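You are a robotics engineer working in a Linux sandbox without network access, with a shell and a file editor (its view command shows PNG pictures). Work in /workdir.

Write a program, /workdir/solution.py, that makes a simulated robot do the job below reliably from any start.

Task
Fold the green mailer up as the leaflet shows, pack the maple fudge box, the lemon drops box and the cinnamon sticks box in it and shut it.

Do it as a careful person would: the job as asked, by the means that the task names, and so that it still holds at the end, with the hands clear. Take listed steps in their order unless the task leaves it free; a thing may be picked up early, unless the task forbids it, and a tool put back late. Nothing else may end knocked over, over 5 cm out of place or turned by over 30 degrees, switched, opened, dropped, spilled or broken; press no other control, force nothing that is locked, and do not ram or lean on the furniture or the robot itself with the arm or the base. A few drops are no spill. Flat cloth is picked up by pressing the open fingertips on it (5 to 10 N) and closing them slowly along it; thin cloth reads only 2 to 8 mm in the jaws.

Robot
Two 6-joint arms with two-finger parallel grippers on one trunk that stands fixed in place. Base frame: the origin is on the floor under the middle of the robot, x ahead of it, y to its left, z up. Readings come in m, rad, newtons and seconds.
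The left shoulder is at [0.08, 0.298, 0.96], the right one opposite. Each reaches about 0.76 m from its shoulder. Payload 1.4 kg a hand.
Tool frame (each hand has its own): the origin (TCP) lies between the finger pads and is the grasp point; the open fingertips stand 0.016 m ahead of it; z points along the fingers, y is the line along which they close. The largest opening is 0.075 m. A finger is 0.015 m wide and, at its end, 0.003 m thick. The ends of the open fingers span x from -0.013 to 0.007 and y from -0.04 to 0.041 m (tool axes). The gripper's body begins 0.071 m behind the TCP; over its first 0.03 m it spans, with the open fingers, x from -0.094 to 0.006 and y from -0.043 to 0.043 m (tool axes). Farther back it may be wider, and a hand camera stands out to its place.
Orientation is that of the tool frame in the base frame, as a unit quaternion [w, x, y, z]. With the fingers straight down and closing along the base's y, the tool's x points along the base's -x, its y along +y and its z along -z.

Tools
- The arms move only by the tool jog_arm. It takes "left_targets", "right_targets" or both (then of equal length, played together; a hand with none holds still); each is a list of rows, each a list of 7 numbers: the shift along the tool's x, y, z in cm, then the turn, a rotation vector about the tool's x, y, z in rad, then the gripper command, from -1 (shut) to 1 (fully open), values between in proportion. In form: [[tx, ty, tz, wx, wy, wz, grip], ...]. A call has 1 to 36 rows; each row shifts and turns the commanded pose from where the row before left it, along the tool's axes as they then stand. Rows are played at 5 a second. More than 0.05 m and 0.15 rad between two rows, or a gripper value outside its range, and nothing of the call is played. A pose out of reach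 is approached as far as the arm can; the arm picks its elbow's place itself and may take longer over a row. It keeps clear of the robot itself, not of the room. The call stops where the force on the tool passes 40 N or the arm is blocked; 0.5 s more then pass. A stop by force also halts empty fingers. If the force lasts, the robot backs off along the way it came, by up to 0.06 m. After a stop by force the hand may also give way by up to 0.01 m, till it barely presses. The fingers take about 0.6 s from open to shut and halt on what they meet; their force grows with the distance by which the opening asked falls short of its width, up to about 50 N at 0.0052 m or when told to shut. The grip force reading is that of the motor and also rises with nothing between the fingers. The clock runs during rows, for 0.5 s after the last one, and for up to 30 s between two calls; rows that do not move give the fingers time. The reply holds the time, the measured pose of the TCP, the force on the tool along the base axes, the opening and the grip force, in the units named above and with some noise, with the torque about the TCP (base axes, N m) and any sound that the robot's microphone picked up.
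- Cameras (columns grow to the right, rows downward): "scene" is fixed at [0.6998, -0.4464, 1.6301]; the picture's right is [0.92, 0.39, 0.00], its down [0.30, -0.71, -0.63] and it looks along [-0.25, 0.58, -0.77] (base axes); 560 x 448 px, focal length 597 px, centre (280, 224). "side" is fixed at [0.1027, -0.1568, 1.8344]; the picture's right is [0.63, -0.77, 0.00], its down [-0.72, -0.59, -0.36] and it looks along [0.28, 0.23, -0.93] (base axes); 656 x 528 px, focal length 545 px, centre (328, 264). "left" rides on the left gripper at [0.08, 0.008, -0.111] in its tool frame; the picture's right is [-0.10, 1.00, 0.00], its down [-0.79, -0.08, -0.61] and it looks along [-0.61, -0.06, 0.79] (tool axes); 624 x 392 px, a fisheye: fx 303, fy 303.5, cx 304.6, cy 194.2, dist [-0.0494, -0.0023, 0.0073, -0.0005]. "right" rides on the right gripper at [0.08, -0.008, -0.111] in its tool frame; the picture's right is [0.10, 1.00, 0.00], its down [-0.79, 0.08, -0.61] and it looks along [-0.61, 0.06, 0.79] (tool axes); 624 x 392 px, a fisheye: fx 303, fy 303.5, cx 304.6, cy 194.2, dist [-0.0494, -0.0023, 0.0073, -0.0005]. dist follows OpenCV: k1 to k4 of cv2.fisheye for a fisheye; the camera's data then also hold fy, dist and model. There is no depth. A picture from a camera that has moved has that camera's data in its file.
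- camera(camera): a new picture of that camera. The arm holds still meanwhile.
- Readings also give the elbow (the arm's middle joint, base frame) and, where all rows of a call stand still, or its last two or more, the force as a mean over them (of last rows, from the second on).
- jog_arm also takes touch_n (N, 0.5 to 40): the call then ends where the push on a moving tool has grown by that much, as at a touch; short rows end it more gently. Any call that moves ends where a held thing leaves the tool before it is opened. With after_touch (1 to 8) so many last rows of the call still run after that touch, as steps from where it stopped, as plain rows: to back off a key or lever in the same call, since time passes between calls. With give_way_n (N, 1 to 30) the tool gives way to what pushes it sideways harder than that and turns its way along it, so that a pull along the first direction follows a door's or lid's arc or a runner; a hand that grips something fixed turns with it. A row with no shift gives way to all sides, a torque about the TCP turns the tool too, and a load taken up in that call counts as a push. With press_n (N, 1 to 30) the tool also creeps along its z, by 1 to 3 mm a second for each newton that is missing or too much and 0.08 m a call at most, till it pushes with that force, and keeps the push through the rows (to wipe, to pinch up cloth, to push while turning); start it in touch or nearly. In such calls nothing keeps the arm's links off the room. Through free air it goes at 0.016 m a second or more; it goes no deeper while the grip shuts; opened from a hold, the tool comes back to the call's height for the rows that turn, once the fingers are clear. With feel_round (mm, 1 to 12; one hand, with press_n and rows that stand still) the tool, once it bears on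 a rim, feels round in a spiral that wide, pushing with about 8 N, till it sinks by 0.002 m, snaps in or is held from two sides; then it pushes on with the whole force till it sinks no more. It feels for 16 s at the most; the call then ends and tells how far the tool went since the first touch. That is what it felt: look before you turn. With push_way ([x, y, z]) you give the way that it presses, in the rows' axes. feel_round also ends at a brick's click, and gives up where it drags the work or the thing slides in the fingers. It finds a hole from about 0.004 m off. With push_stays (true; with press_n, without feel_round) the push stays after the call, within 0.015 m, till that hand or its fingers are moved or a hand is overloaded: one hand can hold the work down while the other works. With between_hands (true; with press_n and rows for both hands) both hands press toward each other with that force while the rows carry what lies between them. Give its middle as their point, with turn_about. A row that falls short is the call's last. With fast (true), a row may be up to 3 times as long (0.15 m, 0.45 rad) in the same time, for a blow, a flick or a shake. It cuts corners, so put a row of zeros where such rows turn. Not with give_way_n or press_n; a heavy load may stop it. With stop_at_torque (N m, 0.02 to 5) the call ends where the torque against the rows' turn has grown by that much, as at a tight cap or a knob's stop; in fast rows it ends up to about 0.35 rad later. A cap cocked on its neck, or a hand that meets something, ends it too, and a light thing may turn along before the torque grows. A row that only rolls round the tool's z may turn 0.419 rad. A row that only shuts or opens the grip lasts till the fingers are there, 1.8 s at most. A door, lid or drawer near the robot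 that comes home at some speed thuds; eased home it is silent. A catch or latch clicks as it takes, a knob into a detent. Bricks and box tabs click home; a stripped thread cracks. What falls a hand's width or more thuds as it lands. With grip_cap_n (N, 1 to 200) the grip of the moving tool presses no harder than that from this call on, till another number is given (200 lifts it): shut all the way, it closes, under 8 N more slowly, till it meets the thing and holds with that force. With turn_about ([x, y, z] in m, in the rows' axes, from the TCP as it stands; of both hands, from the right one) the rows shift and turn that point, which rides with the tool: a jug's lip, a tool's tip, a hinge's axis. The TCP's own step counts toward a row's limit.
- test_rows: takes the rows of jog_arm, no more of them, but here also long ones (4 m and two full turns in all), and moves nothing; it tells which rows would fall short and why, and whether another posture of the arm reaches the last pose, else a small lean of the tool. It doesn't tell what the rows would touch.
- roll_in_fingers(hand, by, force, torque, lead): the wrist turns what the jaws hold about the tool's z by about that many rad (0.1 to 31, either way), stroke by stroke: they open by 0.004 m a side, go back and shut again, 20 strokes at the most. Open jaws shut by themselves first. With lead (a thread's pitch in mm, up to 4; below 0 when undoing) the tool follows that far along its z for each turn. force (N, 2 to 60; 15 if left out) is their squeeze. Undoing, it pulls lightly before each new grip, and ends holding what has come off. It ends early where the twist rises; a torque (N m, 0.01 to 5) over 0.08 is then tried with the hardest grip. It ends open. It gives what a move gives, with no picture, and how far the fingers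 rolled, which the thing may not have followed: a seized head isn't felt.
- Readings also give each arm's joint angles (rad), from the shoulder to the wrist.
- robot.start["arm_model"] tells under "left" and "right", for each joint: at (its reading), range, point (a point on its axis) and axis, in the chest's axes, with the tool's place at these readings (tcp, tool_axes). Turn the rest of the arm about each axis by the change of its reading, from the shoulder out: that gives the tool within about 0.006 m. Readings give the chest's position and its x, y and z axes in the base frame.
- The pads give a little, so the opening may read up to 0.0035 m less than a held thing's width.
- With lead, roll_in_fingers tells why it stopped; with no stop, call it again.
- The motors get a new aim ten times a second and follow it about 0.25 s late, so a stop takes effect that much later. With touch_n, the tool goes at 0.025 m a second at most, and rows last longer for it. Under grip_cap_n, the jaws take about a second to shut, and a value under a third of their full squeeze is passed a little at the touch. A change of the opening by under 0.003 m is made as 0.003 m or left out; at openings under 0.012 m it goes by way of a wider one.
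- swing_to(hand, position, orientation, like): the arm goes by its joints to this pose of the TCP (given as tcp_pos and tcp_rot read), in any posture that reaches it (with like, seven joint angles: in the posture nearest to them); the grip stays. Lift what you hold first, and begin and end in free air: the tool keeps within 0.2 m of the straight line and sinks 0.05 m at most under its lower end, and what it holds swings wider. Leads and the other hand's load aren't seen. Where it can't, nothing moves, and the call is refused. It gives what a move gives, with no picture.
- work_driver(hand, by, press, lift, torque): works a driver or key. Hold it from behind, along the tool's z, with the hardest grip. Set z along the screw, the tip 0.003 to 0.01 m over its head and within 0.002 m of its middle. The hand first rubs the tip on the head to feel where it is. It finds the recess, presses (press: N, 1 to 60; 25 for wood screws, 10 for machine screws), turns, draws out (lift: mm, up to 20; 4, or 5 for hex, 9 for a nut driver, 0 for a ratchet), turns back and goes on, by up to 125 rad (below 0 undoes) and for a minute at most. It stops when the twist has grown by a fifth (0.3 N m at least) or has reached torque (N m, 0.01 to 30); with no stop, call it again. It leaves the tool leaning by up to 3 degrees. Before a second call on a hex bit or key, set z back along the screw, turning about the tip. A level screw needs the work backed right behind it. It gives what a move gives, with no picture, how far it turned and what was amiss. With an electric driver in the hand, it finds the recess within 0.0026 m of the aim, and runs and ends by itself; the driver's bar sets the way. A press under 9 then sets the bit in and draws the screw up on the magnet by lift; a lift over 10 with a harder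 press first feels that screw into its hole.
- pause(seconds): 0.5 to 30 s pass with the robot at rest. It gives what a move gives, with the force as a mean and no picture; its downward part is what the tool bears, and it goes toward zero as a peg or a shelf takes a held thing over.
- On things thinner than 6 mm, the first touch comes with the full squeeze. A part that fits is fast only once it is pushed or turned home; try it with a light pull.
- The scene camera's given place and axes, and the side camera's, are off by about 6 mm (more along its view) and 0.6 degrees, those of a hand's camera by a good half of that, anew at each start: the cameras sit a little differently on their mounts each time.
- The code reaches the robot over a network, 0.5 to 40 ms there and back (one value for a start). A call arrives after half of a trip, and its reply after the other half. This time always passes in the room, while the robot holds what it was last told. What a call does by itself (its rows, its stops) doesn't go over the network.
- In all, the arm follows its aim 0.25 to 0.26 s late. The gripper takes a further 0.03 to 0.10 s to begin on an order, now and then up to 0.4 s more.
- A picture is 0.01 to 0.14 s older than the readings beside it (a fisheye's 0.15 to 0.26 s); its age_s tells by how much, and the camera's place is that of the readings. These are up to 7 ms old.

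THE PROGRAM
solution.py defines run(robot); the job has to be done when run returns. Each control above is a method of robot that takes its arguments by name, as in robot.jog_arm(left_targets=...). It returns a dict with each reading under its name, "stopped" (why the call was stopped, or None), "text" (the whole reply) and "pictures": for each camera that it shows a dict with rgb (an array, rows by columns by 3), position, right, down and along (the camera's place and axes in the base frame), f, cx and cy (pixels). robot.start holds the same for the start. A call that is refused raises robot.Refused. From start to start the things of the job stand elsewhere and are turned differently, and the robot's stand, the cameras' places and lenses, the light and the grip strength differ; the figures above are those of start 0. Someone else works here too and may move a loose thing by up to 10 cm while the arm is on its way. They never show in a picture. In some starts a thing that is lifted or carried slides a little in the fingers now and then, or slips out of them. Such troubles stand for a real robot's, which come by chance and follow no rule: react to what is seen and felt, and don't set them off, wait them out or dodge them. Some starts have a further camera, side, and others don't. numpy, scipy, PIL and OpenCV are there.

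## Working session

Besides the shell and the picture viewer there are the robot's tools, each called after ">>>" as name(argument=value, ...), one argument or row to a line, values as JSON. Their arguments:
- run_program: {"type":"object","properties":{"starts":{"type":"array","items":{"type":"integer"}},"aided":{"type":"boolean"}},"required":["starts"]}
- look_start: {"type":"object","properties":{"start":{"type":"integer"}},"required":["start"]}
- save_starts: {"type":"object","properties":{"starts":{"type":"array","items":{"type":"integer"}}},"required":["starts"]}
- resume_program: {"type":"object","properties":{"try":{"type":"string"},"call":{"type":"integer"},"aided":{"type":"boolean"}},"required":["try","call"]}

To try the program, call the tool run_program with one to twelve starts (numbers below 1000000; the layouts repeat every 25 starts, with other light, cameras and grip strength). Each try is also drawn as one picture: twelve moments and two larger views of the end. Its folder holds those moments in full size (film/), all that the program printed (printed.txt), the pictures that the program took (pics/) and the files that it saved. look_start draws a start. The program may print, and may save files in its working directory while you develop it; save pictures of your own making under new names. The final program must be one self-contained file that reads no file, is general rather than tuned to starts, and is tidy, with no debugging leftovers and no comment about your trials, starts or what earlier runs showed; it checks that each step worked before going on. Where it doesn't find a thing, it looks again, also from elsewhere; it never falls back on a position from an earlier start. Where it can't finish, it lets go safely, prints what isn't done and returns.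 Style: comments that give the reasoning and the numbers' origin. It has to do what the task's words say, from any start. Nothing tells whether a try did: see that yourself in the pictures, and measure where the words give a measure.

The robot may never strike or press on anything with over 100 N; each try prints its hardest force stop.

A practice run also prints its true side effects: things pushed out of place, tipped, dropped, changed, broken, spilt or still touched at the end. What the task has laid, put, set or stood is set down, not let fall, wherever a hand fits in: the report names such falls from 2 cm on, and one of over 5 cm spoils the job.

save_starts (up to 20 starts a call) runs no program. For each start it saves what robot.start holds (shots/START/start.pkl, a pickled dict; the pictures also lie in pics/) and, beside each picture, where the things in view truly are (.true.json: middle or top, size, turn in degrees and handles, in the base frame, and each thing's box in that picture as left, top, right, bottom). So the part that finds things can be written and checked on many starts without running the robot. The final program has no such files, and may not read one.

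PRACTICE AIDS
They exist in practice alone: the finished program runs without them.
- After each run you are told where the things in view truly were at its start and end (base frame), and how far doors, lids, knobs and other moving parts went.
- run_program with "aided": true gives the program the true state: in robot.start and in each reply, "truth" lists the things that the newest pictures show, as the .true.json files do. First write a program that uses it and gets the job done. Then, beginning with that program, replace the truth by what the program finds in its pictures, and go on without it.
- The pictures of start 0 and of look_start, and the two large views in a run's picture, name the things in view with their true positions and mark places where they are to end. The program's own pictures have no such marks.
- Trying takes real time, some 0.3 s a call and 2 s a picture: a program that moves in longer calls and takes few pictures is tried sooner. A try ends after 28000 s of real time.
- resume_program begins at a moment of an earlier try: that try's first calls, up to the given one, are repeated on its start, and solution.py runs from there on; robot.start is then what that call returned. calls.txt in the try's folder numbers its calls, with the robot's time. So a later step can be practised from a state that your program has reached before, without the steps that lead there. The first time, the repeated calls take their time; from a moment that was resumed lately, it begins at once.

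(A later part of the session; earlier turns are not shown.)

```bash
cd /workdir && cat src/a_arm.py src/b_move.py src/c_shape.py
```

```text
import itertools
import time

import cv2
import numpy as np
from scipy.ndimage import gaussian_filter, map_coordinates
from scipy.spatial.transform import Rotation

X, Y, Z = np.eye(3)
HANDS = ('left', 'right')
DEG = np.pi / 180


class Failed(Exception):
    """A step that could not be done."""


def turn(v):
    return cv2.Rodrigues(np.asarray(v, float))[0]


def turn_of(R):
    return Rotation.from_matrix(R).as_rotvec()


def unit(v):
    v = np.asarray(v, float)
    return v / np.linalg.norm(v, axis=-1, keepdims=True)


def dot(a, b):
    return (a * b).sum(-1)


def other(hand):
    return 'left' if hand == 'right' else 'right'


# ---------------------------------------------------------------- the arms
# Link lengths (m) and joint ranges (rad) are those of robot.start["arm_model"].
# Joints here: azimuth, shoulder, elbow, wrist pitch, wrist lean, roll.
BASE = {'left': np.array([0.06, 0.3, 0.96]), 'right': np.array([0.06, -0.3, 0.96])}
SHOULDER, UPPER, FORE, BEND, WRIST = 0.02, 0.264, 0.2522, 0.24, 0.074
TCP_OFF = np.array([0.044, 0, 0.1663])
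Q_LOW = np.array([-2.58, -1.535, 0.30, -1.535, -1.535, -2.059])
Q_HIGH = np.array([2.58, 2.059, 3.054, 1.535, 1.535, 2.059])


def forward(hand, q):
    """TCP, tool axes, and each joint's place and axis, for any stack of joint vectors."""
    q = np.asarray(q, float)
    az, sh, el, pitch, lean, roll = (q[..., i, None] for i in range(6))
    out = np.cos(az) * X + np.sin(az) * Y
    across = np.cos(az) * Y - np.sin(az) * X

    def link(a):
        return np.sin(a) * out + np.cos(a) * Z
    p0 = BASE[hand] + 0 * out
    p1 = p0 + SHOULDER * out
    p2 = p1 + UPPER * link(sh)
    p3 = p2 + FORE * link(sh + el - BEND)
    d, hinge = link(sh + el + pitch), link(sh + el + pitch - np.pi / 2)
    p4 = p3 + WRIST * d
    z = np.cos(lean) * d + np.sin(lean) * across
    x = np.sin(roll) * np.cross(z, hinge) - np.cos(roll) * hinge
    R = np.stack([x, np.cross(z, x), z], -1)
    return (p4 + R @ TCP_OFF, R, np.stack([p0, p1, p2, p3, p4, p4], -2),
            np.stack([Z + 0 * out, across, across, across, hinge, -z], -2))


def inverse(hand, p, R):
    """Joint vectors for tool poses; out of reach, the elbow falls below its range."""
    x, z = R[..., 0], R[..., 2]
    w = p - R @ TCP_OFF - BASE[hand]
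    az = np.arctan2(w[..., 1], w[..., 0])
    out = np.stack([np.cos(az), np.sin(az), 0 * az], -1)
    lean = np.arcsin(np.clip(dot(z, np.cross(Z, out)), -1, 1))
    total = np.arctan2(dot(z, out), z[..., 2]) % (2 * np.pi)
    hinge = np.sin(total)[..., None] * Z - np.cos(total)[..., None] * out
    roll = np.arctan2(dot(x, np.cross(z, hinge)), -dot(x, hinge))
    r = dot(w, out) - WRIST * np.sin(total) - SHOULDER
    h = w[..., 2] - WRIST * np.cos(total)
    bend = np.arccos(np.clip((r * r + h * h - UPPER ** 2 - FORE ** 2) / (2 * UPPER * FORE), -1, 1))
    sh = np.arctan2(r, h) - np.arctan2(FORE * np.sin(bend), UPPER + FORE * np.cos(bend))
    return np.stack([az, sh, bend + BEND, total - sh - bend - BEND, lean, roll], -1)


def jacobian(hand, q):
    p, _, at, axes = forward(hand, q)
    return np.vstack([np.cross(axes, p - at).T, axes.T])


def joint_room(q):
    return np.minimum(q - Q_LOW, Q_HIGH - q).min(-1)


def tool_axes(along, close):
    """Tool orientation with the fingers along one direction, closing nearest to another."""
    z = unit(along)
    y = unit(close - dot(z, close)[..., None] * z)
    return np.stack([np.cross(y, z), y, z], -1)


# ------------------------------------------------------------------ motion
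# Each joint stops short of its aim by a dead band (friction over stiffness), so the
# aim is led by that much in the way the joint moves. A wanted push F is asked for as
# the joint deflection J'F / stiffness, which presses without dragging the tip along.
DEAD_BAND = np.array([0.007, 0.020, 0.018, 0.016, 0.016, 0.016])
PLAY = np.array([2, 0, 0, 6, 6, 9]) / 1000    # a link trails its motor by this much more
SAG = np.array([0, 0.004, 0, 0, 0, 0])
STIFFNESS = np.array([80, 80, 80, 10, 10, 10.])
FULL_OPEN = 0.075
NO_FORCE = np.zeros(6)    # force, and torque about the TCP


def between(a, b, step, angle, least=1):
    """Poses after a, up to b, along the straight line."""
    w = turn_of(a[1].T @ b[1])
    n = int(max(least, np.ceil(np.linalg.norm(b[0] - a[0]) / step), np.ceil(np.linalg.norm(w) / angle)))
    return [(a[0] + (b[0] - a[0]) * k / n, a[1] @ turn(w * k / n)) for k in range(1, n + 1)]


class Arm:
    """What one arm was last told, and what it was meant to do by that."""

    def __init__(self, hand, reading):
        self.hand, self.opening = hand, FULL_OPEN
        self.error = np.zeros(6)    # true joint angles less those read
        self.read(reading)
        self.restart()

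    def read(self, reading):
        w, x, y, z = reading[self.hand + '_tcp_rot']
        self.pose_read = (np.array(reading[self.hand + '_tcp_pos']), Rotation.from_quat([x, y, z, w]).as_matrix())
        self.q_read = inverse(self.hand, *self.pose_read)
        self.width = reading[self.hand + '_grip_width']
        self.load = np.array(reading[self.hand + '_contact_force'])

    def restart(self):
        """At the start and after a stop, the robot counts rows from where the tool stands."""
        self.sent, self.aim = self.pose_read, self.q_read
        self.lead, self.force = np.zeros(6), NO_FORCE
        self.wanted = self.pose()

    def slack(self):
        return PLAY * self.lead / DEAD_BAND

    def joints(self):
        return self.q_read + self.error - self.slack()

    def pose(self):
        return forward(self.hand, self.joints())[:2]

    def rows(self, p, R, opening, force):
        """The jog rows that bring the tool to a true pose, pushing with a force."""
        q = inverse(self.hand, p, R) - self.error
        aim = q + jacobian(self.hand, q).T @ force / STIFFNESS
        self.lead = np.clip(self.lead + 8 * (aim - self.aim), -DEAD_BAND, DEAD_BAND)
        self.aim, self.wanted, self.opening, self.force = aim, (p, R), opening, force
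        goal = forward(self.hand, np.clip(aim + self.lead + self.slack() - SAG, Q_LOW, Q_HIGH))[:2]
        rows = []
        for p1, R1 in between(self.sent, goal, 0.049, 0.149):
            p0, R0 = self.sent
            rows.append([*(100 * R0.T @ (p1 - p0)).tolist(), *turn_of(R0.T @ R1).tolist(),
                         float(np.clip(2 * opening / FULL_OPEN - 1, -1, 1))])
            self.sent = p1, R1
        return rows

    def line(self, p=None, R=None, opening=None, force=NO_FORCE, step=0.03, least=1, start=None):
        """Waypoints along a straight line, with the force changing evenly."""
        p0, R0, open0, f0 = start or (*self.wanted, self.opening, self.force)
        poses = between((p0, R0), (p0 if p is None else p, R0 if R is None else R), step, 0.1, least)
        return [(*pose, open0 if opening is None else opening, f0 + (force - f0) * (k + 1) / len(poses))
                for k, pose in enumerate(poses)]


class Body:
    def __init__(self, robot):
        self.robot, self.reply = robot, robot.start
        self.arms = {hand: Arm(hand, robot.start) for hand in HANDS}

    def play(self, paths, **options):
        """Plays waypoints of one or both hands; the shorter list waits at its end."""
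        n = max(map(len, paths.values()))
        rows = {hand: [] for hand in paths}
        for k in range(n):
            new = {hand: self.arms[hand].rows(*path[min(k, len(path) - 1)]) for hand, path in paths.items()}
            for hand, r in new.items():
                rows[hand] += r + [[0.0] * 6 + r[-1][6:]] * (max(map(len, new.values())) - len(r))
        for k in range(0, max(map(len, rows.values())), 36):
            self.reply = self.robot.jog_arm(**{hand + '_targets': r[k:k + 36] for hand, r in rows.items()}, **options)
            for arm in self.arms.values():
                arm.read(self.reply)
            short = [hand for hand in paths if any(key.startswith(hand + ' hand out of reach') for key in self.reply)]
            if self.reply['stopped'] or short:
                print('Stopped:', self.reply['stopped'] or f'{short[0]} hand out of reach')
                for hand in paths:
                    self.arms[hand].restart()
                return False
        return True

    def move(self, hand, p=None, R=None, opening=None, force=NO_FORCE, step=0.03, least=1, **options):
        return self.play({hand: self.arms[hand].line(p, R, opening, np.asarray(force, float), step, least)}, **options)

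    def picture(self, camera):
        return self.robot.camera(camera=camera)['pictures'][camera]


# ------------------------------------------------------- the robot's shape
# Measured on pictures that one hand took of the other (mm, tool axes). A finger is a
# fin: at each depth behind its tip it has a thickness and reaches that far to -x.
TIP = 0.016
FIN = np.array([[0, 2.5, -5], [5, 4, -9], [10, 5, -13], [20, 8, -23], [30, 11, -33], [40, 14, -43],
                [50, 17.5, -54], [60, 21, -70], [70, 25, -94], [85, 25, -94]])
FINGER = np.array([[x, y, 16 - depth] for depth, thick, back in FIN
                   for x in np.linspace(6, back, 2 + int(depth // 18)) for y in (0, thick)]) / 1000
HAND_BALLS = np.array([[x, y, -84, 16] for x in (-8, -44, -80) for y in (-30, 0, 30)]
                      + [[-44, 0, z, 32] for z in (-115, -145, -175, -200)] + [[-78, 0, -118, 22]]
                      + [[15, 0, -100, 9], [35, 0, -103, 9], [55, 0, -105, 9], [84, 0, -114, 21]]) / 1000


def finger_points(p, R, opening):
    both = np.vstack([(FINGER + opening / 2 * Y) * [1, side, 1] for side in (1, -1)])
    return p[..., None, :] + both @ np.swapaxes(R, -1, -2)


def arm_balls(hand, q):
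    """Balls that cover the hand's body, the wrist motors and the two long links."""
    p, R, at, axes = forward(hand, q)
    shoulder, elbow, wrist, roll = (at[..., i, :] for i in range(1, 5))
    across, hinge = axes[..., 3, :], axes[..., 4, :]
    balls = [(roll + 0.045 * hinge, 0.034), (roll + 0.072 * hinge, 0.036), (wrist + 0.05 * hinge, 0.036),
             (wrist + 0.012 * across, 0.038), (wrist - 0.012 * across, 0.038)]
    balls += [(elbow + k * (wrist - elbow), r) for k, r in ((0, 0.05), (0.2, 0.055), (0.4, 0.045), (0.6, 0.04), (0.8, 0.038))]
    balls += [(shoulder + k * (elbow - shoulder), 0.042) for k in (0.4, 0.7)]
    centres = np.concatenate([p[..., None, :] + HAND_BALLS[:, :3] @ np.swapaxes(R, -1, -2),
                              np.stack([c for c, _ in balls], -2)], -2)
    return centres, np.r_[HAND_BALLS[:, 3], [r for _, r in balls]]


def box_gap(points, low, high):
    """Signed distance from points to a box along the axes."""
    d = np.maximum(low - points, points - high)
    return np.linalg.norm(np.maximum(d, 0), axis=-1) + np.minimum(d.max(-1), 0)
```

```bash
cd /workdir && cat src/d_mailer.py src/e_plan.py
```

```text
# -------------------------------------------------------------- the mailer
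# The blank's cut, measured on hand-camera pictures (mm; x to its right, y to its lid).
# Each panel: its parent, a point of its crease, the way it points, and its outline.
TABLE, CARD = 0.75, 0.003
SIDES = {'L': -1, 'R': 1}


def cut_blank():
    def both(half):
        return half + [(-x, y) for x, y in half[::-1]]
    ear = [(90, 59), (140, 59), (143, 62), (143, 109.5), (118, 123.7), (90, 125)]
    wing = [(82, 128.5), (99.3, 134.1), (113.5, 142.8), (129.3, 157.7), (144.4, 177), (144.4, 209.6), (82, 231.8)]
    cut = {'floor': (None, (0, 0), (0, 1), both([(93.3, -56.6), (93.3, 56.6)])),
           'front': ('floor', (0, -56.6), (0, -1), both([(90, -127.5), (90, -56.6)])),
           'back': ('floor', (0, 56.6), (0, 1), both([(90, 56.6), (90, 127.4)])),
           'lid': ('back', (0, 127.4), (0, 1), both([(82, 127.4), (82, 237)])),
           'tuck': ('lid', (0, 237), (0, 1), both([(77.7, 237), (77.7, 279), (74.5, 291), (65.7, 299.9), (53.7, 303.1)]))}
    for side, s in SIDES.items():
        for name, parent, at, outline in (
                ('front ear', 'front', 90, [(x, -y) for x, y in ear]), ('back ear', 'back', 90, ear),
                ('wing', 'lid', 82, wing),
                ('outer', 'floor', 93.3, [(93.3, -58.2), (164.3, -58.2), (164.3, 58.2), (93.3, 58.2)]),
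                ('top', 'outer ' + side, 164.3, [(164.3, -54), (171, -54), (171, 54), (164.3, 54)]),
                ('inner', 'top ' + side, 171, [(171, -54), (240.7, -51), (240.7, 51), (171, 54)])):
            cut[f'{name} {side}'] = (parent, (s * at, 0), (s, 0), [(s * x, y) for x, y in outline])
    return cut


class Panel:
    def __init__(self, parent, crease, way, outline):
        self.parent, self.crease, self.way = parent, np.r_[crease, 0] / 1000, np.r_[way, 0.0]
        self.axis = np.cross(self.way, Z)
        self.corners = np.c_[outline, np.zeros(len(outline))] / 1000
        self.edges = np.roll(self.corners, -1, 0) - self.corners
        self.middle = self.corners.mean(0)
        normals = unit(np.cross(self.edges, Z))
        self.normals = normals * np.sign(dot(normals, self.corners - self.middle))[:, None]
        self.limits = dot(self.normals, self.corners)
        self.rim = np.vstack([a + e * np.arange(0, 1, 1 / np.ceil(np.linalg.norm(e) / 0.008))[:, None]
                              for a, e in zip(self.corners, self.edges)])

    def outside(self, flat):
        return (flat @ self.normals.T - self.limits).max(-1)


PANELS = {name: Panel(*v) for name, v in cut_blank().items()}
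CREASES = list(PANELS)[1:]
INDEX = {name: 6 + k for k, name in enumerate(CREASES)}


class Mailer:
    """Its state: the floor's shift and turn (x, y, z, tilt, tilt, yaw) and each crease's angle."""

    def __init__(self, state):
        self.state = np.array(state, float)
        self.yaw = self.state[5]
        self.axes = turn(self.yaw * Z)
        self.origin = np.r_[self.state[:2], TABLE]
        self.frames = {'floor': (turn([*self.state[3:5], 0]) @ self.axes, self.origin + (self.state[2] + CARD / 2) * Z)}
        for name in CREASES:
            panel = PANELS[name]
            R, t = self.frames[panel.parent]
            folded = R @ turn(panel.axis * self.state[INDEX[name]])
            self.frames[name] = folded, t + (R - folded) @ panel.crease

    def angle(self, name):
        return self.state[INDEX[name]] / DEG

    def bent(self, angles):
        state = self.state.copy()
        for name, angle in angles.items():
            state[INDEX[name]] = angle * DEG
        return Mailer(state)

    def at(self, x, y, z):
        """A point given in mm from the floor's middle, z from the table."""
        return self.origin + self.axes @ [x, y, z] / 1000

    def on(self, name, x, y, z=0):
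        """A point of a panel, given in mm as on the flat blank, z from the card's middle."""
        R, t = self.frames[name]
        return t + R @ [x, y, z] / 1000

    def way(self, name):
        return self.frames[name][0] @ PANELS[name].way

    def face(self, name):
        """The normal of the panel's inner face, which is up on the flat blank."""
        return self.frames[name][0][:, 2]

    def hinge(self, name):
        return self.frames[name][0] @ PANELS[name].axis

    def gap(self, points, names):
        gap = np.full(points.shape[:-1], 1.0)
        for name in names:
            R, t = self.frames[name]
            flat = (points - t) @ R
            a, b = PANELS[name].outside(flat), np.abs(flat[..., 2]) - CARD / 2
            gap = np.minimum(gap, np.hypot(np.maximum(a, 0), np.maximum(b, 0)) + np.minimum(np.maximum(a, b), 0))
        return gap

    def rims(self, names):
        return np.vstack([PANELS[name].rim @ self.frames[name][0].T + self.frames[name][1] for name in names])


# ---------------------------------------------------------------- planning
# The trunk's plate, the two arm mounts and the mast; test_rows refuses poses within
# about 0.02 m of them.
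TRUNK = [((-0.1, -0.42, 0.81), (0.148, 0.42, 0.85)), ((0.01, 0.255, 0.85), (0.105, 0.345, 1.0)),
         ((0.01, -0.345, 0.85), (0.105, -0.255, 1.0)), ((-0.1, -0.05, 0.85), (0.04, 0.05, 1.8))]
ROOMY = 0.025


def finger_gap(local, opening):
    """Distance from points in tool axes to the nearer finger, below zero inside it."""
    depth = TIP - local[..., 2]
    out = np.abs(local[..., 1]) - opening / 2
    thick, back = (np.interp(depth, FIN[:, 0] / 1000, FIN[:, k] / 1000) for k in (1, 2))
    return np.max([-depth, depth - 0.085, local[..., 0] - 0.006, 0.72 * (back - local[..., 0]), -out, 0.95 * (out - thick)], 0)


class Room:
    """Everything that a hand has to keep clear of."""

    def __init__(self):
        self.blocks = []    # (origin, axes, low corner, high corner) of things on the table

    def clearance(self, hand, q, opening, mailer, touch=(), rest=None):
        """Spare room (m) of each joint vector; what is meant to be touched counts as 0.012 m off."""
        p, R, _, _ = forward(hand, q)
        centres, radii = arm_balls(hand, q)
        tips = finger_points(p, R, opening)
        points, size = np.concatenate([centres, tips], -2), np.r_[radii + 0.004, np.zeros(tips.shape[-2])]
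        spare = [0.12 * (joint_room(q) - 0.03), (centres[..., 2] - radii).min(-1) - TABLE - 0.004,
                 tips[..., 2].min(-1) - TABLE + 0.012 * ('table' in touch)]
        for low, high in TRUNK:
            gap = box_gap(points, np.array(low), np.array(high)) - size
            gap[..., len(radii) - 2:len(radii)] = 1    # the upper arm stands on its mount
            spare.append(gap.min(-1) - 0.018)
        for origin, axes, low, high in self.blocks:
            spare.append((box_gap((points - origin) @ axes, low, high) - size).min(-1))
        if rest is not None:
            spare.append((np.linalg.norm(points[..., None, :] - rest[0], axis=-1) - size[:, None] - rest[1]).min((-1, -2)) - 0.015)
        if mailer is not None:
            spare.append((mailer.gap(centres, PANELS) - radii).min(-1) - 0.004)
            for names, grace in (([n for n in PANELS if n not in touch], 0), ([n for n in PANELS if n in touch], 0.012)):
                if names:
                    rims = mailer.rims(names)
                    rims = rims[np.all((rims > p.min(0) - 0.14) & (rims < p.max(0) + 0.14), 1)]
                    spare.append(mailer.gap(tips, names).min(-1) + grace)
                    spare.append(finger_gap((rims - p[:, None]) @ R, opening).min(-1, initial=1) + grace)
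        self.last = np.array(spare)
        return np.min(spare, 0)


def arm_bulk(hand, q, opening):
    """An arm as an obstacle for the other one."""
    centres, radii = arm_balls(hand, q)
    p, R, _, _ = forward(hand, q)
    fins = np.array([[x, s * (opening * 500 + y), z] for s in (1, -1)
                     for x, y, z in ((-2, 2, 8), (-6, 4, -10), (-8, 6, -30), (-30, 6, -30), (-8, 10, -55), (-45, 10, -55), (-80, 10, -60))])
    return np.vstack([centres, p + fins @ R.T / 1000]), np.r_[radii, [0.008, 0.012, 0.015, 0.015, 0.018, 0.018, 0.018] * 2]


def spread(along, most, rolls=24, step=10):
    """Tool orientations whose fingers point within so many degrees of a direction."""
    first = tool_axes(along, np.cross(along, [0.6, 0.48, 0.64]))
    out = []
    for lean in np.arange(0, most + 1, step) * DEG:
        for way in np.linspace(0, 2 * np.pi, max(1, round(2 * np.pi * np.sin(lean) / (step * DEG))), endpoint=False):
            out.append(first @ turn(lean * np.array([np.cos(way), np.sin(way), 0])))
    spins = np.array([turn(2 * np.pi * k / rolls * Z) for k in range(rolls)])
    return (np.array(out)[:, None] @ spins).reshape(-1, 3, 3)


def family(close, leans, tilts, along=-Z):
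    """Orientations that close along a direction, either way round: leant about it, then tilted toward it."""
    side = unit(np.cross(close, along))
    return np.array([turn(side * tilt * DEG) @ turn(close * lean * DEG) @ tool_axes(along, way * close)
                     for way in (1, -1) for lean in leans for tilt in tilts])


class Step:
    """One waypoint of a stroke: where a point of the tool is to be, for an orientation yet to be chosen."""

    def __init__(self, point, opening, mailer, touch=(), force=0 * Z, swing=np.eye(3), torque=0 * Z):
        self.point, self.opening, self.mailer = point, opening, mailer
        self.touch, self.force, self.swing, self.torque = touch, force, swing, torque

    def pose(self, R, tip):
        R = self.swing @ R
        return self.point - (R @ tip[..., None])[..., 0], R


def rank(room, hand, steps, options, tips, cost=0, rest=None):
    """Each option's spare room over a whole stroke, less its cost."""
    tips = np.broadcast_to(tips, (len(options), 3))
    qs = [inverse(hand, *step.pose(options, tips)) for step in steps]
    spare = np.minimum(0.12 * (np.min([joint_room(q) for q in qs], 0) - 0.03), ROOMY)
    for step, q in zip(steps, qs):
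        alive = spare > -0.004
        if alive.any():
            spare[alive] = np.minimum(spare[alive], room.clearance(hand, q[alive], step.opening, step.mailer, step.touch, rest))
    return np.where(spare > -0.004, spare - cost, -1)


PARK = {'left': np.array([0.9, -0.25, 1.65, 1.3, 0, 0]), 'right': np.array([-0.9, -0.25, 1.65, 1.3, 0, 0])}


def route(room, hand, start, goal, opening, mailer, rest):
    """A way between two postures through free air, as joint vectors; by other postures where the straight one is blocked."""
    def leg(a, b, step=0.05):
        n = max(1, int(np.ceil(np.abs((b - a) * [1.2, 1.2, 1, 0.8, 0.8, 0.6]).max() / step)))
        return a + (b - a) * np.arange(1, n + 1)[:, None] / n

    def spare(q):
        return room.clearance(hand, q, opening, mailer, (), rest)
    ends = spare(np.array([start, goal]))

    def clear(a, b):
        q = leg(a, b, 0.03)
        # near its two ends a way may be as tight as they are
        need = np.minimum(0.018, np.min([e - 0.003 + 0.04 * np.abs(q - x).max(1) for e, x in zip(ends, (start, goal))], 0))
        return np.all(spare(q[::5]) > need[::5]) and np.all(spare(q) > need)
    if clear(start, goal):
        return leg(start, goal, 0.075)
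    rng = np.random.default_rng(0)
    trees = [{(): start}, {(): goal}]
    for k in range(1500):
        grow, meet = trees[k % 2], trees[1 - k % 2]
        base = start + (goal - start) * rng.uniform(-0.1, 1.1)
        lift = np.array([0, -1, -0.1, 0.5, 0, 0]) * rng.uniform(0, 0.9)
        q = np.clip(base + lift + rng.normal(0, min(0.5, 0.12 + k / 500), 6), Q_LOW + 0.2, Q_HIGH - 0.2)
        key = min(grow, key=lambda n: np.abs(grow[n] - q).sum())
        q = grow[key] + (q - grow[key]) * min(1, rng.uniform(0.3, 1.5) / np.abs(q - grow[key]).max())
        if not clear(grow[key], q):
            continue
        key += (k,)
        grow[key] = q
        near = min(meet, key=lambda n: np.abs(meet[n] - q).sum())
        if clear(q, meet[near]):
            way = [grow[key[:i]] for i in range(len(key) + 1)] + [meet[near[:i]] for i in range(len(near), -1, -1)]
            way, short = way[::-1] if k % 2 else way, [start]
            while len(way) > 1:
                way = way[next(i for i in range(len(way) - 1, 0, -1) if i == 1 or clear(way[0], way[i])):]
                short.append(way[0])
            return np.vstack([leg(a, b, 0.075) for a, b in zip(short, short[1:])])
    raise Failed(f'no free way for the {hand} arm')
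```

```bash
cd /workdir && cat src/f_see.py src/g_act.py src/dbg.py mk.sh
```

```text
# ------------------------------------------------------------------ seeing
# One Kalman filter holds the mailer's state, each arm's joint errors (a lasting part,
# and a passing part that changes with the posture) and each camera's seat on its mount.
CAMERAS = ('left', 'right', 'scene', 'side')
MAILER = slice(0, 6 + len(CREASES))
LASTING = {hand: slice(MAILER.stop + 12 * k, MAILER.stop + 12 * k + 6) for k, hand in enumerate(HANDS)}
PASSING = {hand: slice(s.stop, s.stop + 6) for hand, s in LASTING.items()}
MOUNT = {name: slice(MAILER.stop + 24 + 6 * k, MAILER.stop + 30 + 6 * k) for k, name in enumerate(CAMERAS)}
PASSING_SIZE = np.array([4, 6, 8, 9, 6, 8]) / 1000
LENS = np.array([0.0805, 0.008, -0.111])
# The fingers' outline as their own camera sees it (mm; y from the pad's face).
FINGER_OUTLINE = np.array([[6, 11.0, -19], [6, 7.9, -10], [5.5, 2.5, 16], [5.5, 0, 16], [-5, 0, 16], [-22.3, 0, -4], [-28, 0, -12]]) / 1000
SUBTREE = {name: [name] for name in PANELS}
for _name in CREASES[::-1]:
    SUBTREE[PANELS[_name].parent] += SUBTREE[_name]


class View:
    """A picture, and the camera's pose as the filter corrects it."""

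    def __init__(self, name, picture, arms):
        self.name, self.data = name, picture
        self.rgb = gaussian_filter(picture['rgb'].astype(np.float32), (0.7, 0.7, 0))
        r, g, b = np.moveaxis(self.rgb, -1, 0)
        self.light = (r + g + b) / 3
        self.excess = g - (r + b) / 2
        self.green = (g - r) / (self.light + 15)    # card about 0.5, grey 0, wood below 0
        self.read = np.array(picture['position']), Rotation.from_matrix(np.array([picture[k] for k in ('right', 'down', 'along')]).T).as_matrix()
        self.arms = {hand: (arm.q_read - arm.slack(), arm.width) for hand, arm in arms.items()}
        if name in HANDS:
            p, R = arms[name].pose_read
            self.seat = R.T @ (self.read[0] - p), R.T @ self.read[1]

    def place(self, state):
        self.joints = {hand: q + state[LASTING[hand]] + state[PASSING[hand]] for hand, (q, _) in self.arms.items()}
        p, R = self.read
        if self.name in HANDS:
            self.tool = forward(self.name, self.joints[self.name])
            p, R = self.tool[0] + self.tool[1] @ self.seat[0], self.tool[1] @ self.seat[1]
        mount = state[MOUNT[self.name]]
        self.eye, self.axes = p + R @ mount[:3], R @ turn(mount[3:])

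    def project(self, points):
        d = self.data
        x, y, z = np.moveaxis((points - self.eye) @ self.axes, -1, 0)
        if 'dist' not in d:
            z = np.maximum(z, 1e-3)
            return np.stack([d['cx'] + d['f'] * x / z, d['cy'] + d['f'] * y / z], -1)
        r = np.maximum(np.hypot(x, y), 1e-9)
        a = np.minimum(np.arctan2(r, z), 1.5)
        s = a * np.polyval([*d['dist'][::-1], 1], a * a) / r
        return np.stack([d['cx'] + d['f'] * x * s, d['cy'] + d['fy'] * y * s], -1)

    def rays(self, pixels):
        d = self.data
        u = (pixels - [d['cx'], d['cy']]) / [d['f'], d.get('fy', d['f'])]
        r = np.maximum(np.linalg.norm(u, axis=-1, keepdims=True), 1e-9)
        a = np.arctan(r)
        if 'dist' in d:
            for _ in range(6):
                a = r / np.polyval([*d['dist'][::-1], 1], a * a)
        return np.concatenate([u / r * np.sin(a), np.cos(a)], -1) @ self.axes.T

    def sample(self, image, pixels):
        return map_coordinates(image, [pixels[..., 1], pixels[..., 0]], order=1, mode='nearest')

    def shows(self, points, pad=0.006):
        """Which points are in the picture and not behind the robot."""
        pixels = self.project(points)
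        rows, columns = self.light.shape
        far = np.linalg.norm(points - self.eye, axis=-1)
        rays = (points - self.eye) / far[..., None]
        seen = np.all((pixels > 4) & (pixels < [columns - 5, rows - 5]), -1) & (rays @ self.axes[:, 2] > 0.5)
        for hand, q in self.joints.items():
            opening = self.arms[hand][1]
            if hand == self.name:
                p, R = self.tool[:2]
                mask = np.zeros((rows, columns), np.uint8)
                plate = np.array([[x, y, z] for x in (0.008, -0.094) for y in (-0.062, 0.062) for z in (-0.056, -0.097)])
                for part in (*np.split(finger_points(p, R, opening), 2), p + plate @ R.T):
                    cv2.fillConvexPoly(mask, cv2.convexHull(self.project(part).astype(np.int32)), 1)
                mask[mask[:, columns // 2].argmax() if opening > 0.03 else rows * 5 // 6:] = 1
                seen &= self.sample(cv2.dilate(mask, np.ones((13, 13), np.uint8)), pixels) == 0
            else:
                centres, radii = arm_bulk(hand, q, opening)
                along = np.clip(rays @ (centres - self.eye).T, 0, far[..., None])
                seen &= np.all(np.linalg.norm(self.eye + along[..., None] * rays[..., None, :] - centres, axis=-1) > radii + pad, -1)
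        for low, high in TRUNK:
            a, b = (np.array(low) - self.eye) / rays, (np.array(high) + pad - self.eye) / rays
            enter, leave = np.minimum(a, b).max(-1), np.maximum(a, b).min(-1)
            seen &= ~((enter < leave) & (enter < far) & (leave > 0))
        return seen

    def hits(self, mailer, pixels):
        """The nearest panel along each pixel's ray (-1 for none), and how far off it is."""
        rays = self.rays(pixels)
        which, far = np.full(rays.shape[:-1], -1), np.full(rays.shape[:-1], 9.0)
        for k, (name, panel) in enumerate(PANELS.items()):
            R, t = mailer.frames[name]
            eye, way = (self.eye - t) @ R, rays @ R
            for z in (-CARD / 2, CARD / 2):
                s = (z - eye[2]) / (way[..., 2] + 1e-12)
                hit = (s > 0) & (s < far) & (panel.outside(eye + s[..., None] * way) < 1e-4)
                which[hit], far[hit] = k, s[hit]
        return which, far

    def camera_motion(self, points):
        """How points seem to move, for each entry of the filter that moves this camera."""
        moves = np.zeros((len(points), MOUNT['side'].stop, 3))
        moves[:, MOUNT[self.name]] = -np.concatenate([self.axes.T + 0 * points[:, None], np.cross(self.axes.T, (points - self.eye)[:, None])], 1)
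        if self.name in HANDS:
            moves[:, LASTING[self.name]] = moves[:, PASSING[self.name]] = -np.cross(self.tool[3], points[:, None] - self.tool[2])
        return moves

    def slope(self, points, normals):
        """Pixels along each normal for a metre along each base axis."""
        return dot((self.project(points[:, None] + 1e-4 * np.eye(3)) - self.project(points)[:, None]) / 1e-4, normals[:, None])

    def normals(self, points, along, outward):
        pixels = self.project(points)
        t = unit(self.project(points + 1e-4 * along) - pixels + 1e-12)
        n = np.c_[t[:, 1], -t[:, 0]]
        return pixels, n * np.sign(dot(self.project(points + 1e-4 * outward) - pixels, n) + 1e-15)[:, None]


def rim_samples():
    rows = []
    for k, panel in enumerate(PANELS.values()):
        for j, (a, e, n) in enumerate(zip(panel.corners, panel.edges, panel.normals)):
            count = int(np.linalg.norm(e) / 0.005)
            rows += [[k, 10 * k + j, *(a + e * (i + 0.5) / count), *unit(e), *n] for i in range(count) if count > 1]
    rows = np.array(rows)
    notch = (np.abs(rows[:, 2]) < 0.014) & (rows[:, 3] < -0.12)
    tabs = (np.abs(rows[:, 2]) > 0.24) & (np.abs(np.abs(rows[:, 3]) - 0.03) < 0.014)
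    return rows[~notch & ~tabs]


RIM = rim_samples()


class Edges:
    """The mailer's edges that a view should show, each with its line of search."""

    def __init__(self, view, mailer):
        panel = RIM[:, 0].astype(int)
        R, t = (np.array([mailer.frames[name][k] for name in PANELS])[panel] for k in (0, 1))
        points, along, outward = (np.einsum('nij,nj->ni', R, RIM[:, k:k + 3]) for k in (2, 5, 8))
        points += t
        pixels, normals = view.normals(points, along, outward)
        # of the card's two faces, the one that lies farther out in the picture makes the outline
        thick = R[:, :, 2] * CARD / 2
        points += thick * np.sign(dot(view.project(points + thick) - pixels, normals))[:, None]
        pixels = view.project(points)
        far = np.linalg.norm(points - view.eye, axis=1)
        (inside, near), (outside, beyond) = (view.hits(mailer, pixels + d * normals) for d in (-1.5, 2.5))
        free = (outside < 0) & (view.hits(mailer, pixels + 6 * normals)[0] < 0)
        keep = view.shows(points) & (inside >= 0) & (near > far - 0.012) & free
        self.points, self.pixels, self.normals, self.far = points[keep], pixels[keep], normals[keep], far[keep]
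        self.panel, self.edge, self.free = panel[keep], RIM[keep, 1].astype(int), free[keep]
        moves = view.camera_motion(self.points)
        moves[:, :3], moves[:, 3:6] = np.eye(3), np.cross(np.eye(3), (self.points - mailer.frames['floor'][1])[:, None])
        names = np.array(list(PANELS))[self.panel]
        for name in CREASES:
            R, t = mailer.frames[name]
            moved = np.isin(names, SUBTREE[name])
            moves[moved, INDEX[name]] = np.cross(mailer.hinge(name), self.points[moved] - t - R @ PANELS[name].crease)
        self.slopes = np.einsum('nij,nj->ni', moves, view.slope(self.points, self.normals))


def find_steps(view, image, pixels, normals, reach):
    """Along each normal, the likeliest step from card to something else: its offset, and whether there is one."""
    s = np.arange(-reach.max(initial=0) // 1 - 3, reach.max(initial=0) + 3.6, 0.5)
    line = pixels[:, None] + normals[:, None] * s[:, None]
    green, excess = view.sample(image, line), view.sample(view.excess, line)
    rows, columns = view.light.shape
    inside = np.all((line > 1) & (line < [columns - 2, rows - 2]), -1)
    mid, before, after = s[4:-4], green[:, :-8], green[:, 8:]
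    drop = np.clip(before, -0.3, 0.35) - np.clip(after, -0.3, 0.35)
    fall = excess[:, 3:-5] - excess[:, 5:-3]
    peak = (fall >= np.roll(fall, 1, 1)) & (fall >= np.roll(fall, -1, 1)) & inside[:, :-8] & inside[:, 8:]
    score = drop * peak * (before > 0.12) * (after < 0.55 * before) * (np.abs(mid) <= reach[:, None]) * (drop > 0.15)
    k = np.clip((score * np.exp(-(mid / reach[:, None]) ** 2)).argmax(1), 1, len(mid) - 2)
    n = np.arange(len(k))
    a, b, c = fall[n, k - 1], fall[n, k], fall[n, k + 1]
    return mid[k] + np.clip(0.25 * (c - a) / np.maximum(2 * b - a - c, 1e-6), -0.5, 0.5), score[n, k] > 0


class Tracker:
    def __init__(self, arms):
        self.arms = arms
        size = np.zeros(MOUNT['side'].stop)
        size[MAILER] = [0.02, 0.02, 0.0003, 0.001, 0.001, 0.1] + [0.002] * len(CREASES)
        for name in CAMERAS:    # the task's figures for the mounts; for the joints, its 2 to 6 degrees
            size[MOUNT[name]] = np.array([0.006, 0.006, 0.009, 0.0105, 0.0105, 0.0105]) * (0.6 if name in HANDS else 1)
        for hand in HANDS:
            size[LASTING[hand]], size[PASSING[hand]] = [0.02, 0.03, 0.04, 0.04, 0.04, 0.04], PASSING_SIZE
        self.state, self.spread = np.zeros(len(size)), np.diag(size ** 2)
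        self.posture = {hand: arms[hand].q_read for hand in HANDS}

    @property
    def mailer(self):
        return Mailer(self.state[MAILER])

    def sigma(self, name):
        return np.sqrt(self.spread[INDEX[name], INDEX[name]]) / DEG

    def reset(self, index, value, size):
        self.state[index] = value
        self.spread[index] = self.spread[:, index] = 0
        self.spread[index, index] = size ** 2

    def expect(self, angles, size):
        for name, angle in angles.items():
            self.reset(INDEX[name], angle * DEG, size * DEG)

    def loosen(self, shift, angle):
        """The mailer may have slid by so many metres and turned by so many degrees."""
        for k, size in ((0, shift), (1, shift), (5, angle * DEG)):
            self.spread[k, k] += size ** 2

    def follow_arms(self):
        for hand, arm in self.arms.items():
            moved = np.abs(arm.q_read - self.posture[hand])
            keep = np.exp(-np.minimum(moved, 0.02) * 10 - moved.sum() / 2)
            s = PASSING[hand]
            self.state[s] *= keep
            self.spread[s] *= keep[:, None]
            self.spread[:, s] *= keep
            self.spread[s, s] += np.diag((1 - keep ** 2) * PASSING_SIZE ** 2)
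            self.posture[hand], arm.error = arm.q_read, self.state[LASTING[hand]] + self.state[s]

    def solve(self, state, slopes, offsets, sigmas, groups, scale):
        """One robust Gauss-Newton step. Samples along one edge share their errors, so they count as three."""
        share = np.minimum(1, 3 / np.bincount(groups)[groups]) / sigmas ** 2
        wanted = offsets + slopes @ (state - self.state)
        prior, left = np.linalg.inv(self.spread), offsets
        for k in range(6):
            weight = share / (1 + (left / np.maximum(scale / 1.5 ** k, sigmas)) ** 2) ** 2
            spread = np.linalg.inv(prior + slopes.T * weight @ slopes)
            change = spread @ (slopes.T @ (weight * wanted))
            left = wanted - slopes @ change
        return self.state + change, spread, left

    def fit(self, views, state=None, rounds=7):
        """Fits the model's edges to the pictures. Gives state, spread and, by panel, the edge samples expected and found."""
        state, spread = self.state if state is None else state, self.spread
        for k in range(rounds):
            parts = []
            for n, view in enumerate(views):
                view.place(state)
                e = Edges(view, Mailer(state[MAILER]))
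                pixel = view.data['f'] / e.far / 1000    # pixels to a millimetre
                doubt = np.sqrt(np.maximum(dot(e.slopes @ (spread + self.spread / 4 ** k), e.slopes), 0))
                reach = np.clip(2.5 * doubt + 2 + pixel, 3, 40)
                offsets, found = find_steps(view, view.green, e.pixels, e.normals, reach)
                parts.append((e.slopes, offsets, np.hypot(0.4, 0.45 * pixel), e.edge + 200 * n, reach, found, e.panel))
            slopes, offsets, sigmas, groups, reach, found, panel = map(np.concatenate, zip(*parts))
            good = found.copy()
            if found.any():
                state, spread, left = self.solve(state, slopes[found], offsets[found], sigmas[found], groups[found], reach[found])
                good[found] = np.abs(left) < 3 * sigmas[found]
                self.left = np.median(np.abs(left))
        return state, spread, np.bincount(panel, minlength=len(PANELS)), np.bincount(panel[good], minlength=len(PANELS))

    def accept(self, state, spread):
        self.state, self.spread = state, (spread + spread.T) / 2
        self.follow_arms()

    def fit_fingers(self, view):
        """Finds a hand camera's seat from its own open fingertips, seen against the card."""
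        state, opening = self.state, view.arms[view.name][1]
        # the dark fingers mirror some green, so here the plain excess of green tells card from finger
        card = 0.35 * view.excess / max(10, np.percentile(view.excess[120:240, 180:440], 75))
        t = np.linspace(0.1, 0.9, 6)[:, None]
        local = np.vstack([a + (b - a) * t for a, b in zip(FINGER_OUTLINE, FINGER_OUTLINE[1:])])
        along = np.repeat(np.diff(FINGER_OUTLINE, axis=0), len(t), 0)
        local, along, inward = (np.vstack([v * [1, s, 1] for s in (1, -1)]) for v in
                                (local + opening / 2 * Y, along, [0, 0.005, -0.02] - local))
        groups, shift = np.arange(len(local)) // len(t), np.zeros((len(local), 2))
        for k, reach in enumerate((4, 4, 3, 3)):
            view.place(state)
            p, R = view.tool[:2]
            points = p + local @ R.T
            pixels, normals = view.normals(points, along @ R.T, inward @ R.T)
            if k == 0:
                tries = np.stack(np.meshgrid(np.arange(-32, 33), np.arange(-26, 27)), -1).reshape(-1, 1, 2)
                fit = np.clip(view.sample(card, pixels + tries - 2 * normals) - view.sample(card, pixels + tries + 2 * normals), -0.3, 0.3)
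                shift = np.vstack([np.broadcast_to(tries[half.sum(1).argmax()], (half.shape[1], 2)) for half in np.split(fit, 2, 1)])
            offsets, found = find_steps(view, card, pixels + shift, normals, np.full(len(local), float(reach)))
            offsets, shift = offsets + dot(shift, normals), 0 * shift
            if min(half.mean() for half in np.split(found, 2)) < 0.5:
                return False
            slopes = np.einsum('nij,nj->ni', view.camera_motion(points), view.slope(points, normals))
            slopes[:, :MOUNT['left'].start] = 0
            state, spread, left = self.solve(state, slopes[found], offsets[found], np.full(found.sum(), 0.9), groups[found], np.full(found.sum(), 60.0 if k == 0 else 4.0))
        self.finger_left = np.array([np.mean(left[groups[found] == g]) if np.any(groups[found] == g) else np.nan for g in range(12)])
        if np.median(np.abs(left)) > 1:
            return False
        self.accept(state, spread)
        return True


# ------------------------------------------------------------------ acting
class Stroke:
    """Waypoints for one hand, with the orientation chosen for them."""

    def __init__(self, hand, R, tip, spare):
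        self.hand, self.R, self.tip, self.spare = hand, R, tip, spare

    def pose(self, step):
        return step.pose(self.R, self.tip)

    def joints(self, step):
        return inverse(self.hand, *self.pose(step))


class Worker(Body):
    def __init__(self, robot):
        super().__init__(robot)
        self.room, self.eyes = Room(), Tracker(self.arms)
        self.cameras = list(robot.start['pictures'])

    @property
    def mailer(self):
        return self.eyes.mailer

    def bulk(self, hand):
        return arm_bulk(hand, self.arms[hand].joints(), self.arms[hand].width)

    def travel(self, hand, q, opening=None):
        arm = self.arms[hand]
        opening = arm.opening if opening is None else opening
        way = route(self.room, hand, inverse(hand, *arm.wanted), q, max(opening, arm.opening), self.mailer, self.bulk(other(hand)))
        if not self.play({hand: [(*forward(hand, x)[:2], opening, NO_FORCE) for x in way]}):
            raise Failed(f'the {hand} arm was stopped on its way')

    def park(self, hand):
        if np.abs(self.arms[hand].q_read - PARK[hand]).max() > 0.2:
            self.travel(hand, PARK[hand])

    def choose(self, hand, steps, options, tips, cost=0, rest=None):
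        score = rank(self.room, hand, steps, options, tips, cost, rest)
        k = score.argmax()
        if score[k] <= -1:
            raise Failed(f'the {hand} hand has no room')
        return Stroke(hand, options[k], np.broadcast_to(tips, (len(options), 3))[k], score[k])

    def begin(self, stroke, step):
        self.travel(stroke.hand, stroke.joints(step), step.opening)

    def path(self, stroke, steps, pace, least=1):
        arm, path = self.arms[stroke.hand], []
        for step in steps:
            p, R = stroke.pose(step)
            wrench = np.r_[step.force, np.cross(step.point - p, step.force) + step.torque]
            path += arm.line(p, R, step.opening, wrench, pace, least, path[-1] if path else None)
        return path

    def follow(self, stroke, steps, pace=0.008, least=1, **options):
        return self.play({stroke.hand: self.path(stroke, steps, pace, least)}, **options)

    def tip(self, stroke):
        p, R = self.arms[stroke.hand].pose()
        return p + R @ stroke.tip

    def settle(self, stroke, step, within=0.0015):
        """Brings the tool point home in free air, against the joints' friction."""
        aim = step.point
        for _ in range(3):
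            self.play({stroke.hand: 2 * self.path(stroke, [Step(aim, step.opening, None, swing=step.swing)], 1)[-1:]})
            miss = step.point - self.tip(stroke)
            if np.linalg.norm(miss) < within:
                break
            aim = aim + 0.8 * np.clip(miss, -0.008, 0.008)
        return aim - step.point

    def views(self, cameras):
        if set(cameras) & set(HANDS):
            self.robot.pause(seconds=0.5)    # a hand camera's picture is up to 0.26 s old
        self.eyes.follow_arms()
        return [View(name, self.picture(name), self.arms) for name in cameras if name in self.cameras]

    def look(self, *cameras):
        self.seen = self.views(cameras)
        state, spread, expected, found = self.eyes.fit(self.seen)
        self.eyes.accept(state, spread)
        return expected, found

    def view_from(self, hand, target, distances, cost=None, opening=FULL_OPEN, aim=0.3):
        """Brings a hand's camera to look at a point, so many rad beyond its own fingertips."""
        options = spread(-Z, 50, 12, 12)
        options = np.tile(options, (len(distances), 1, 1))
        sight = turn([0, aim, 0]) @ unit(-LENS * [1, 0, 1])
        tips = LENS * [1, 0, 1] + np.repeat(distances, len(options) // len(distances))[:, None] * sight
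        step = Step(target, opening, self.mailer)
        effort = 0.002 * np.abs(inverse(hand, *step.pose(options, tips)) - self.arms[hand].q_read).sum(1)
        stroke = self.choose(hand, [step], options, tips, effort + (cost(options @ sight) if cost else 0), self.bulk(other(hand)))
        self.begin(stroke, step)

import pickle
np.set_printoptions(precision=3, suppress=True, linewidth=200)
LOG=[]
class Spy:
    def __init__(s,robot): s.robot=robot; s.start=robot.start; s.Refused=robot.Refused; s.last=robot.start; s.truth={}; s.note(robot.start); s.n=0
    def note(s,r):
        for t in r.get('truth') or []: s.truth[t['name']]=t
    def __getattr__(s,k):
        f=getattr(s.robot,k)
        def g(**kw):
            r=f(**kw); s.note(r); s.n+=1
            if 'left_tcp_pos' in r: s.last={a:b for a,b in r.items() if a not in('pictures','truth','text')}
            LOG.append(dict(call=k,n=s.n,kw=kw if k=='camera' else None,r=s.last,truth=dict(s.truth),fresh=[t['name'] for t in r.get('truth') or []],pic=r['pictures'][kw['camera']] if k=='camera' else None,text=r.get('text','')[-300:] if k!='camera' else ''))
            return r
        return g
    def ang(s): return {k[13:]:t['now'] for k,t in s.truth.items() if 'now' in t and abs(t['now'])>0.3}
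    def frame(s):
        m=s.truth['green mailer']; return np.array([*m['centre'][:2],0.75]),turn([0,0,m['yaw']*DEG])
def savelog(): pickle.dump(LOG,open('log.pkl','wb'))
def tname(n):
    s={'L':'left ','R':'right '}.get(n[-1],''); n=n[:-2] if s else n
    return 'green mailer '+s+{'front':'front wall','back':'back wall','tuck':'tuck flap','wing':'lid wing','outer':'outer wall','top':'wall top','inner':'inner wall'}.get(n,n)
def true_mailer(tr,fresh=None):
    m=tr['green mailer']; st=np.zeros(6+len(CREASES)); st[:2]=m['centre'][:2]; st[5]=m['yaw']*DEG
    for n in CREASES:
        if tname(n) in tr: st[INDEX[n]]=tr[tname(n)]['now']*DEG
    if fresh:
        M=Mailer(st); A=[];B=[]
        for n in CREASES:
            if tname(n) in fresh:
                P=PANELS[n]; R,t=M.frames[n]; v=t+R@(P.crease+P.axis*dot(P.middle-P.crease,P.axis))
                if n[:-2] in('outer','top','inner') or n in('front','back','lid','tuck'): A.append(v[:2]-st[:2]); B.append(np.array(tr[tname(n)]['pivot'][:2])-st[:2])
        if A:
            A=np.array(A);B=np.array(B); st[5]+=np.sum(A[:,0]*B[:,1]-A[:,1]*B[:,0])/(np.sum(A*A)+0.004)
    return Mailer(st)
def tm(robot): return true_mailer(robot.truth,LOG[-1]['fresh'] if LOG else list(robot.truth))
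def angs(robot): return {n:robot.truth[tname(n)]['now'] for n in CREASES if tname(n) in robot.truth and abs(robot.truth[tname(n)]['now'])>0.4}
def cmp(w,tag=''):
    t=tm(w.robot); m=w.mailer; fr=LOG[-1]['fresh']
    print(tag,'n',w.robot.n,'pose err',((m.state[:2]-t.state[:2])*1000).round(1),round((m.yaw-t.yaw)/DEG,1),{n:(round(t.angle(n),1),round(m.angle(n),1)) for n in CREASES if tname(n) in fr and abs(m.angle(n)-t.angle(n))>1.5})
def sync(w,pose=True):
    t=tm(w.robot)
    w.eyes.expect({n:t.angle(n) for n in CREASES},0.5)
    if pose:
        for k,s in ((0,0.0007),(1,0.0007),(5,0.003)): w.eyes.reset(k,t.state[k],s)
def loc(w,p): m=w.mailer; return (m.axes.T@(p-m.origin)*1000).round(1)
def calib(w):
    sync(w)
    for h in HANDS: w.park(h)
    w.look('scene','side')
    for h in HANDS:
        m=w.mailer
        w.view_from(h,m.at(0,60,0),[0.2,0.23],lambda s:0.03*(1+s[:,2]),aim=-0.1)
        v=w.views([h]); ok=w.eyes.fit_fingers(v[0]); st,sp,e,f=w.eyes.fit(v); w.eyes.accept(st,sp); print(h,ok,e.sum(),f.sum(),w.eyes.left)
        for x,y in ((-110,-60),(110,-60)):
            w.view_from(h,m.at(x,y,0),[0.2,0.25]); e,f=w.look(h); print(h,e.sum(),f.sum(),w.eyes.left,w.arms[h].error*1000)
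        w.park(h)
    cmp(w)
def hold(w,hand,x,y,rest=None,F=14,opening=0.06,cost=0):
    m=w.mailer
    opts=np.concatenate([family(turn(a*DEG*Z)@X,range(-40,41,10),[0]) for a in range(0,180,15)])
    st=[Step(m.at(x,y,30),opening,m),Step(m.at(x,y,3),opening,m,('floor','table'))]
    return opts,st
def ckpt(w,name,**extra):
    d=dict(arms={h:dict(a.__dict__) for h,a in w.arms.items()},eyes={k:v for k,v in w.eyes.__dict__.items() if k!='arms'},room=dict(blocks=w.room.blocks),truth=w.robot.truth,n=w.robot.n,extra=extra,
           w={k:v for k,v in w.__dict__.items() if k not in('robot','arms','eyes','room','reply','seen')})
    pickle.dump(d,open(f'ck_{name}.pkl','wb')); print('CKPT',name,'call',w.robot.n)
CK=None
def restore(w):
    import base64
    d=pickle.loads(base64.b64decode(CK))
    w.cameras=CAMERAS
    for h,a in w.arms.items(): a.__dict__.update(d['arms'][h]); a.force=np.r_[a.force,0,0,0][:6]
    w.eyes.__dict__.update(d['eyes']); w.room.__dict__.update(d['room']); w.__dict__.update(d['w']); w.robot.truth={**d['truth'],**w.robot.truth}; w.robot.n=d['n']
    return d['extra']
# usage: mk.sh exp.py [run ckptname]
cd /workdir; cat src/[a-w]_*.py src/dbg.py $1 > solution.py
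if [ -n "$2" ]; then echo "CK='$(base64 -w0 runs/$(printf %03d $2)_*/ck_$3.pkl)'" >> solution.py; fi
python -c "import ast;ast.parse(open('solution.py').read())"
```

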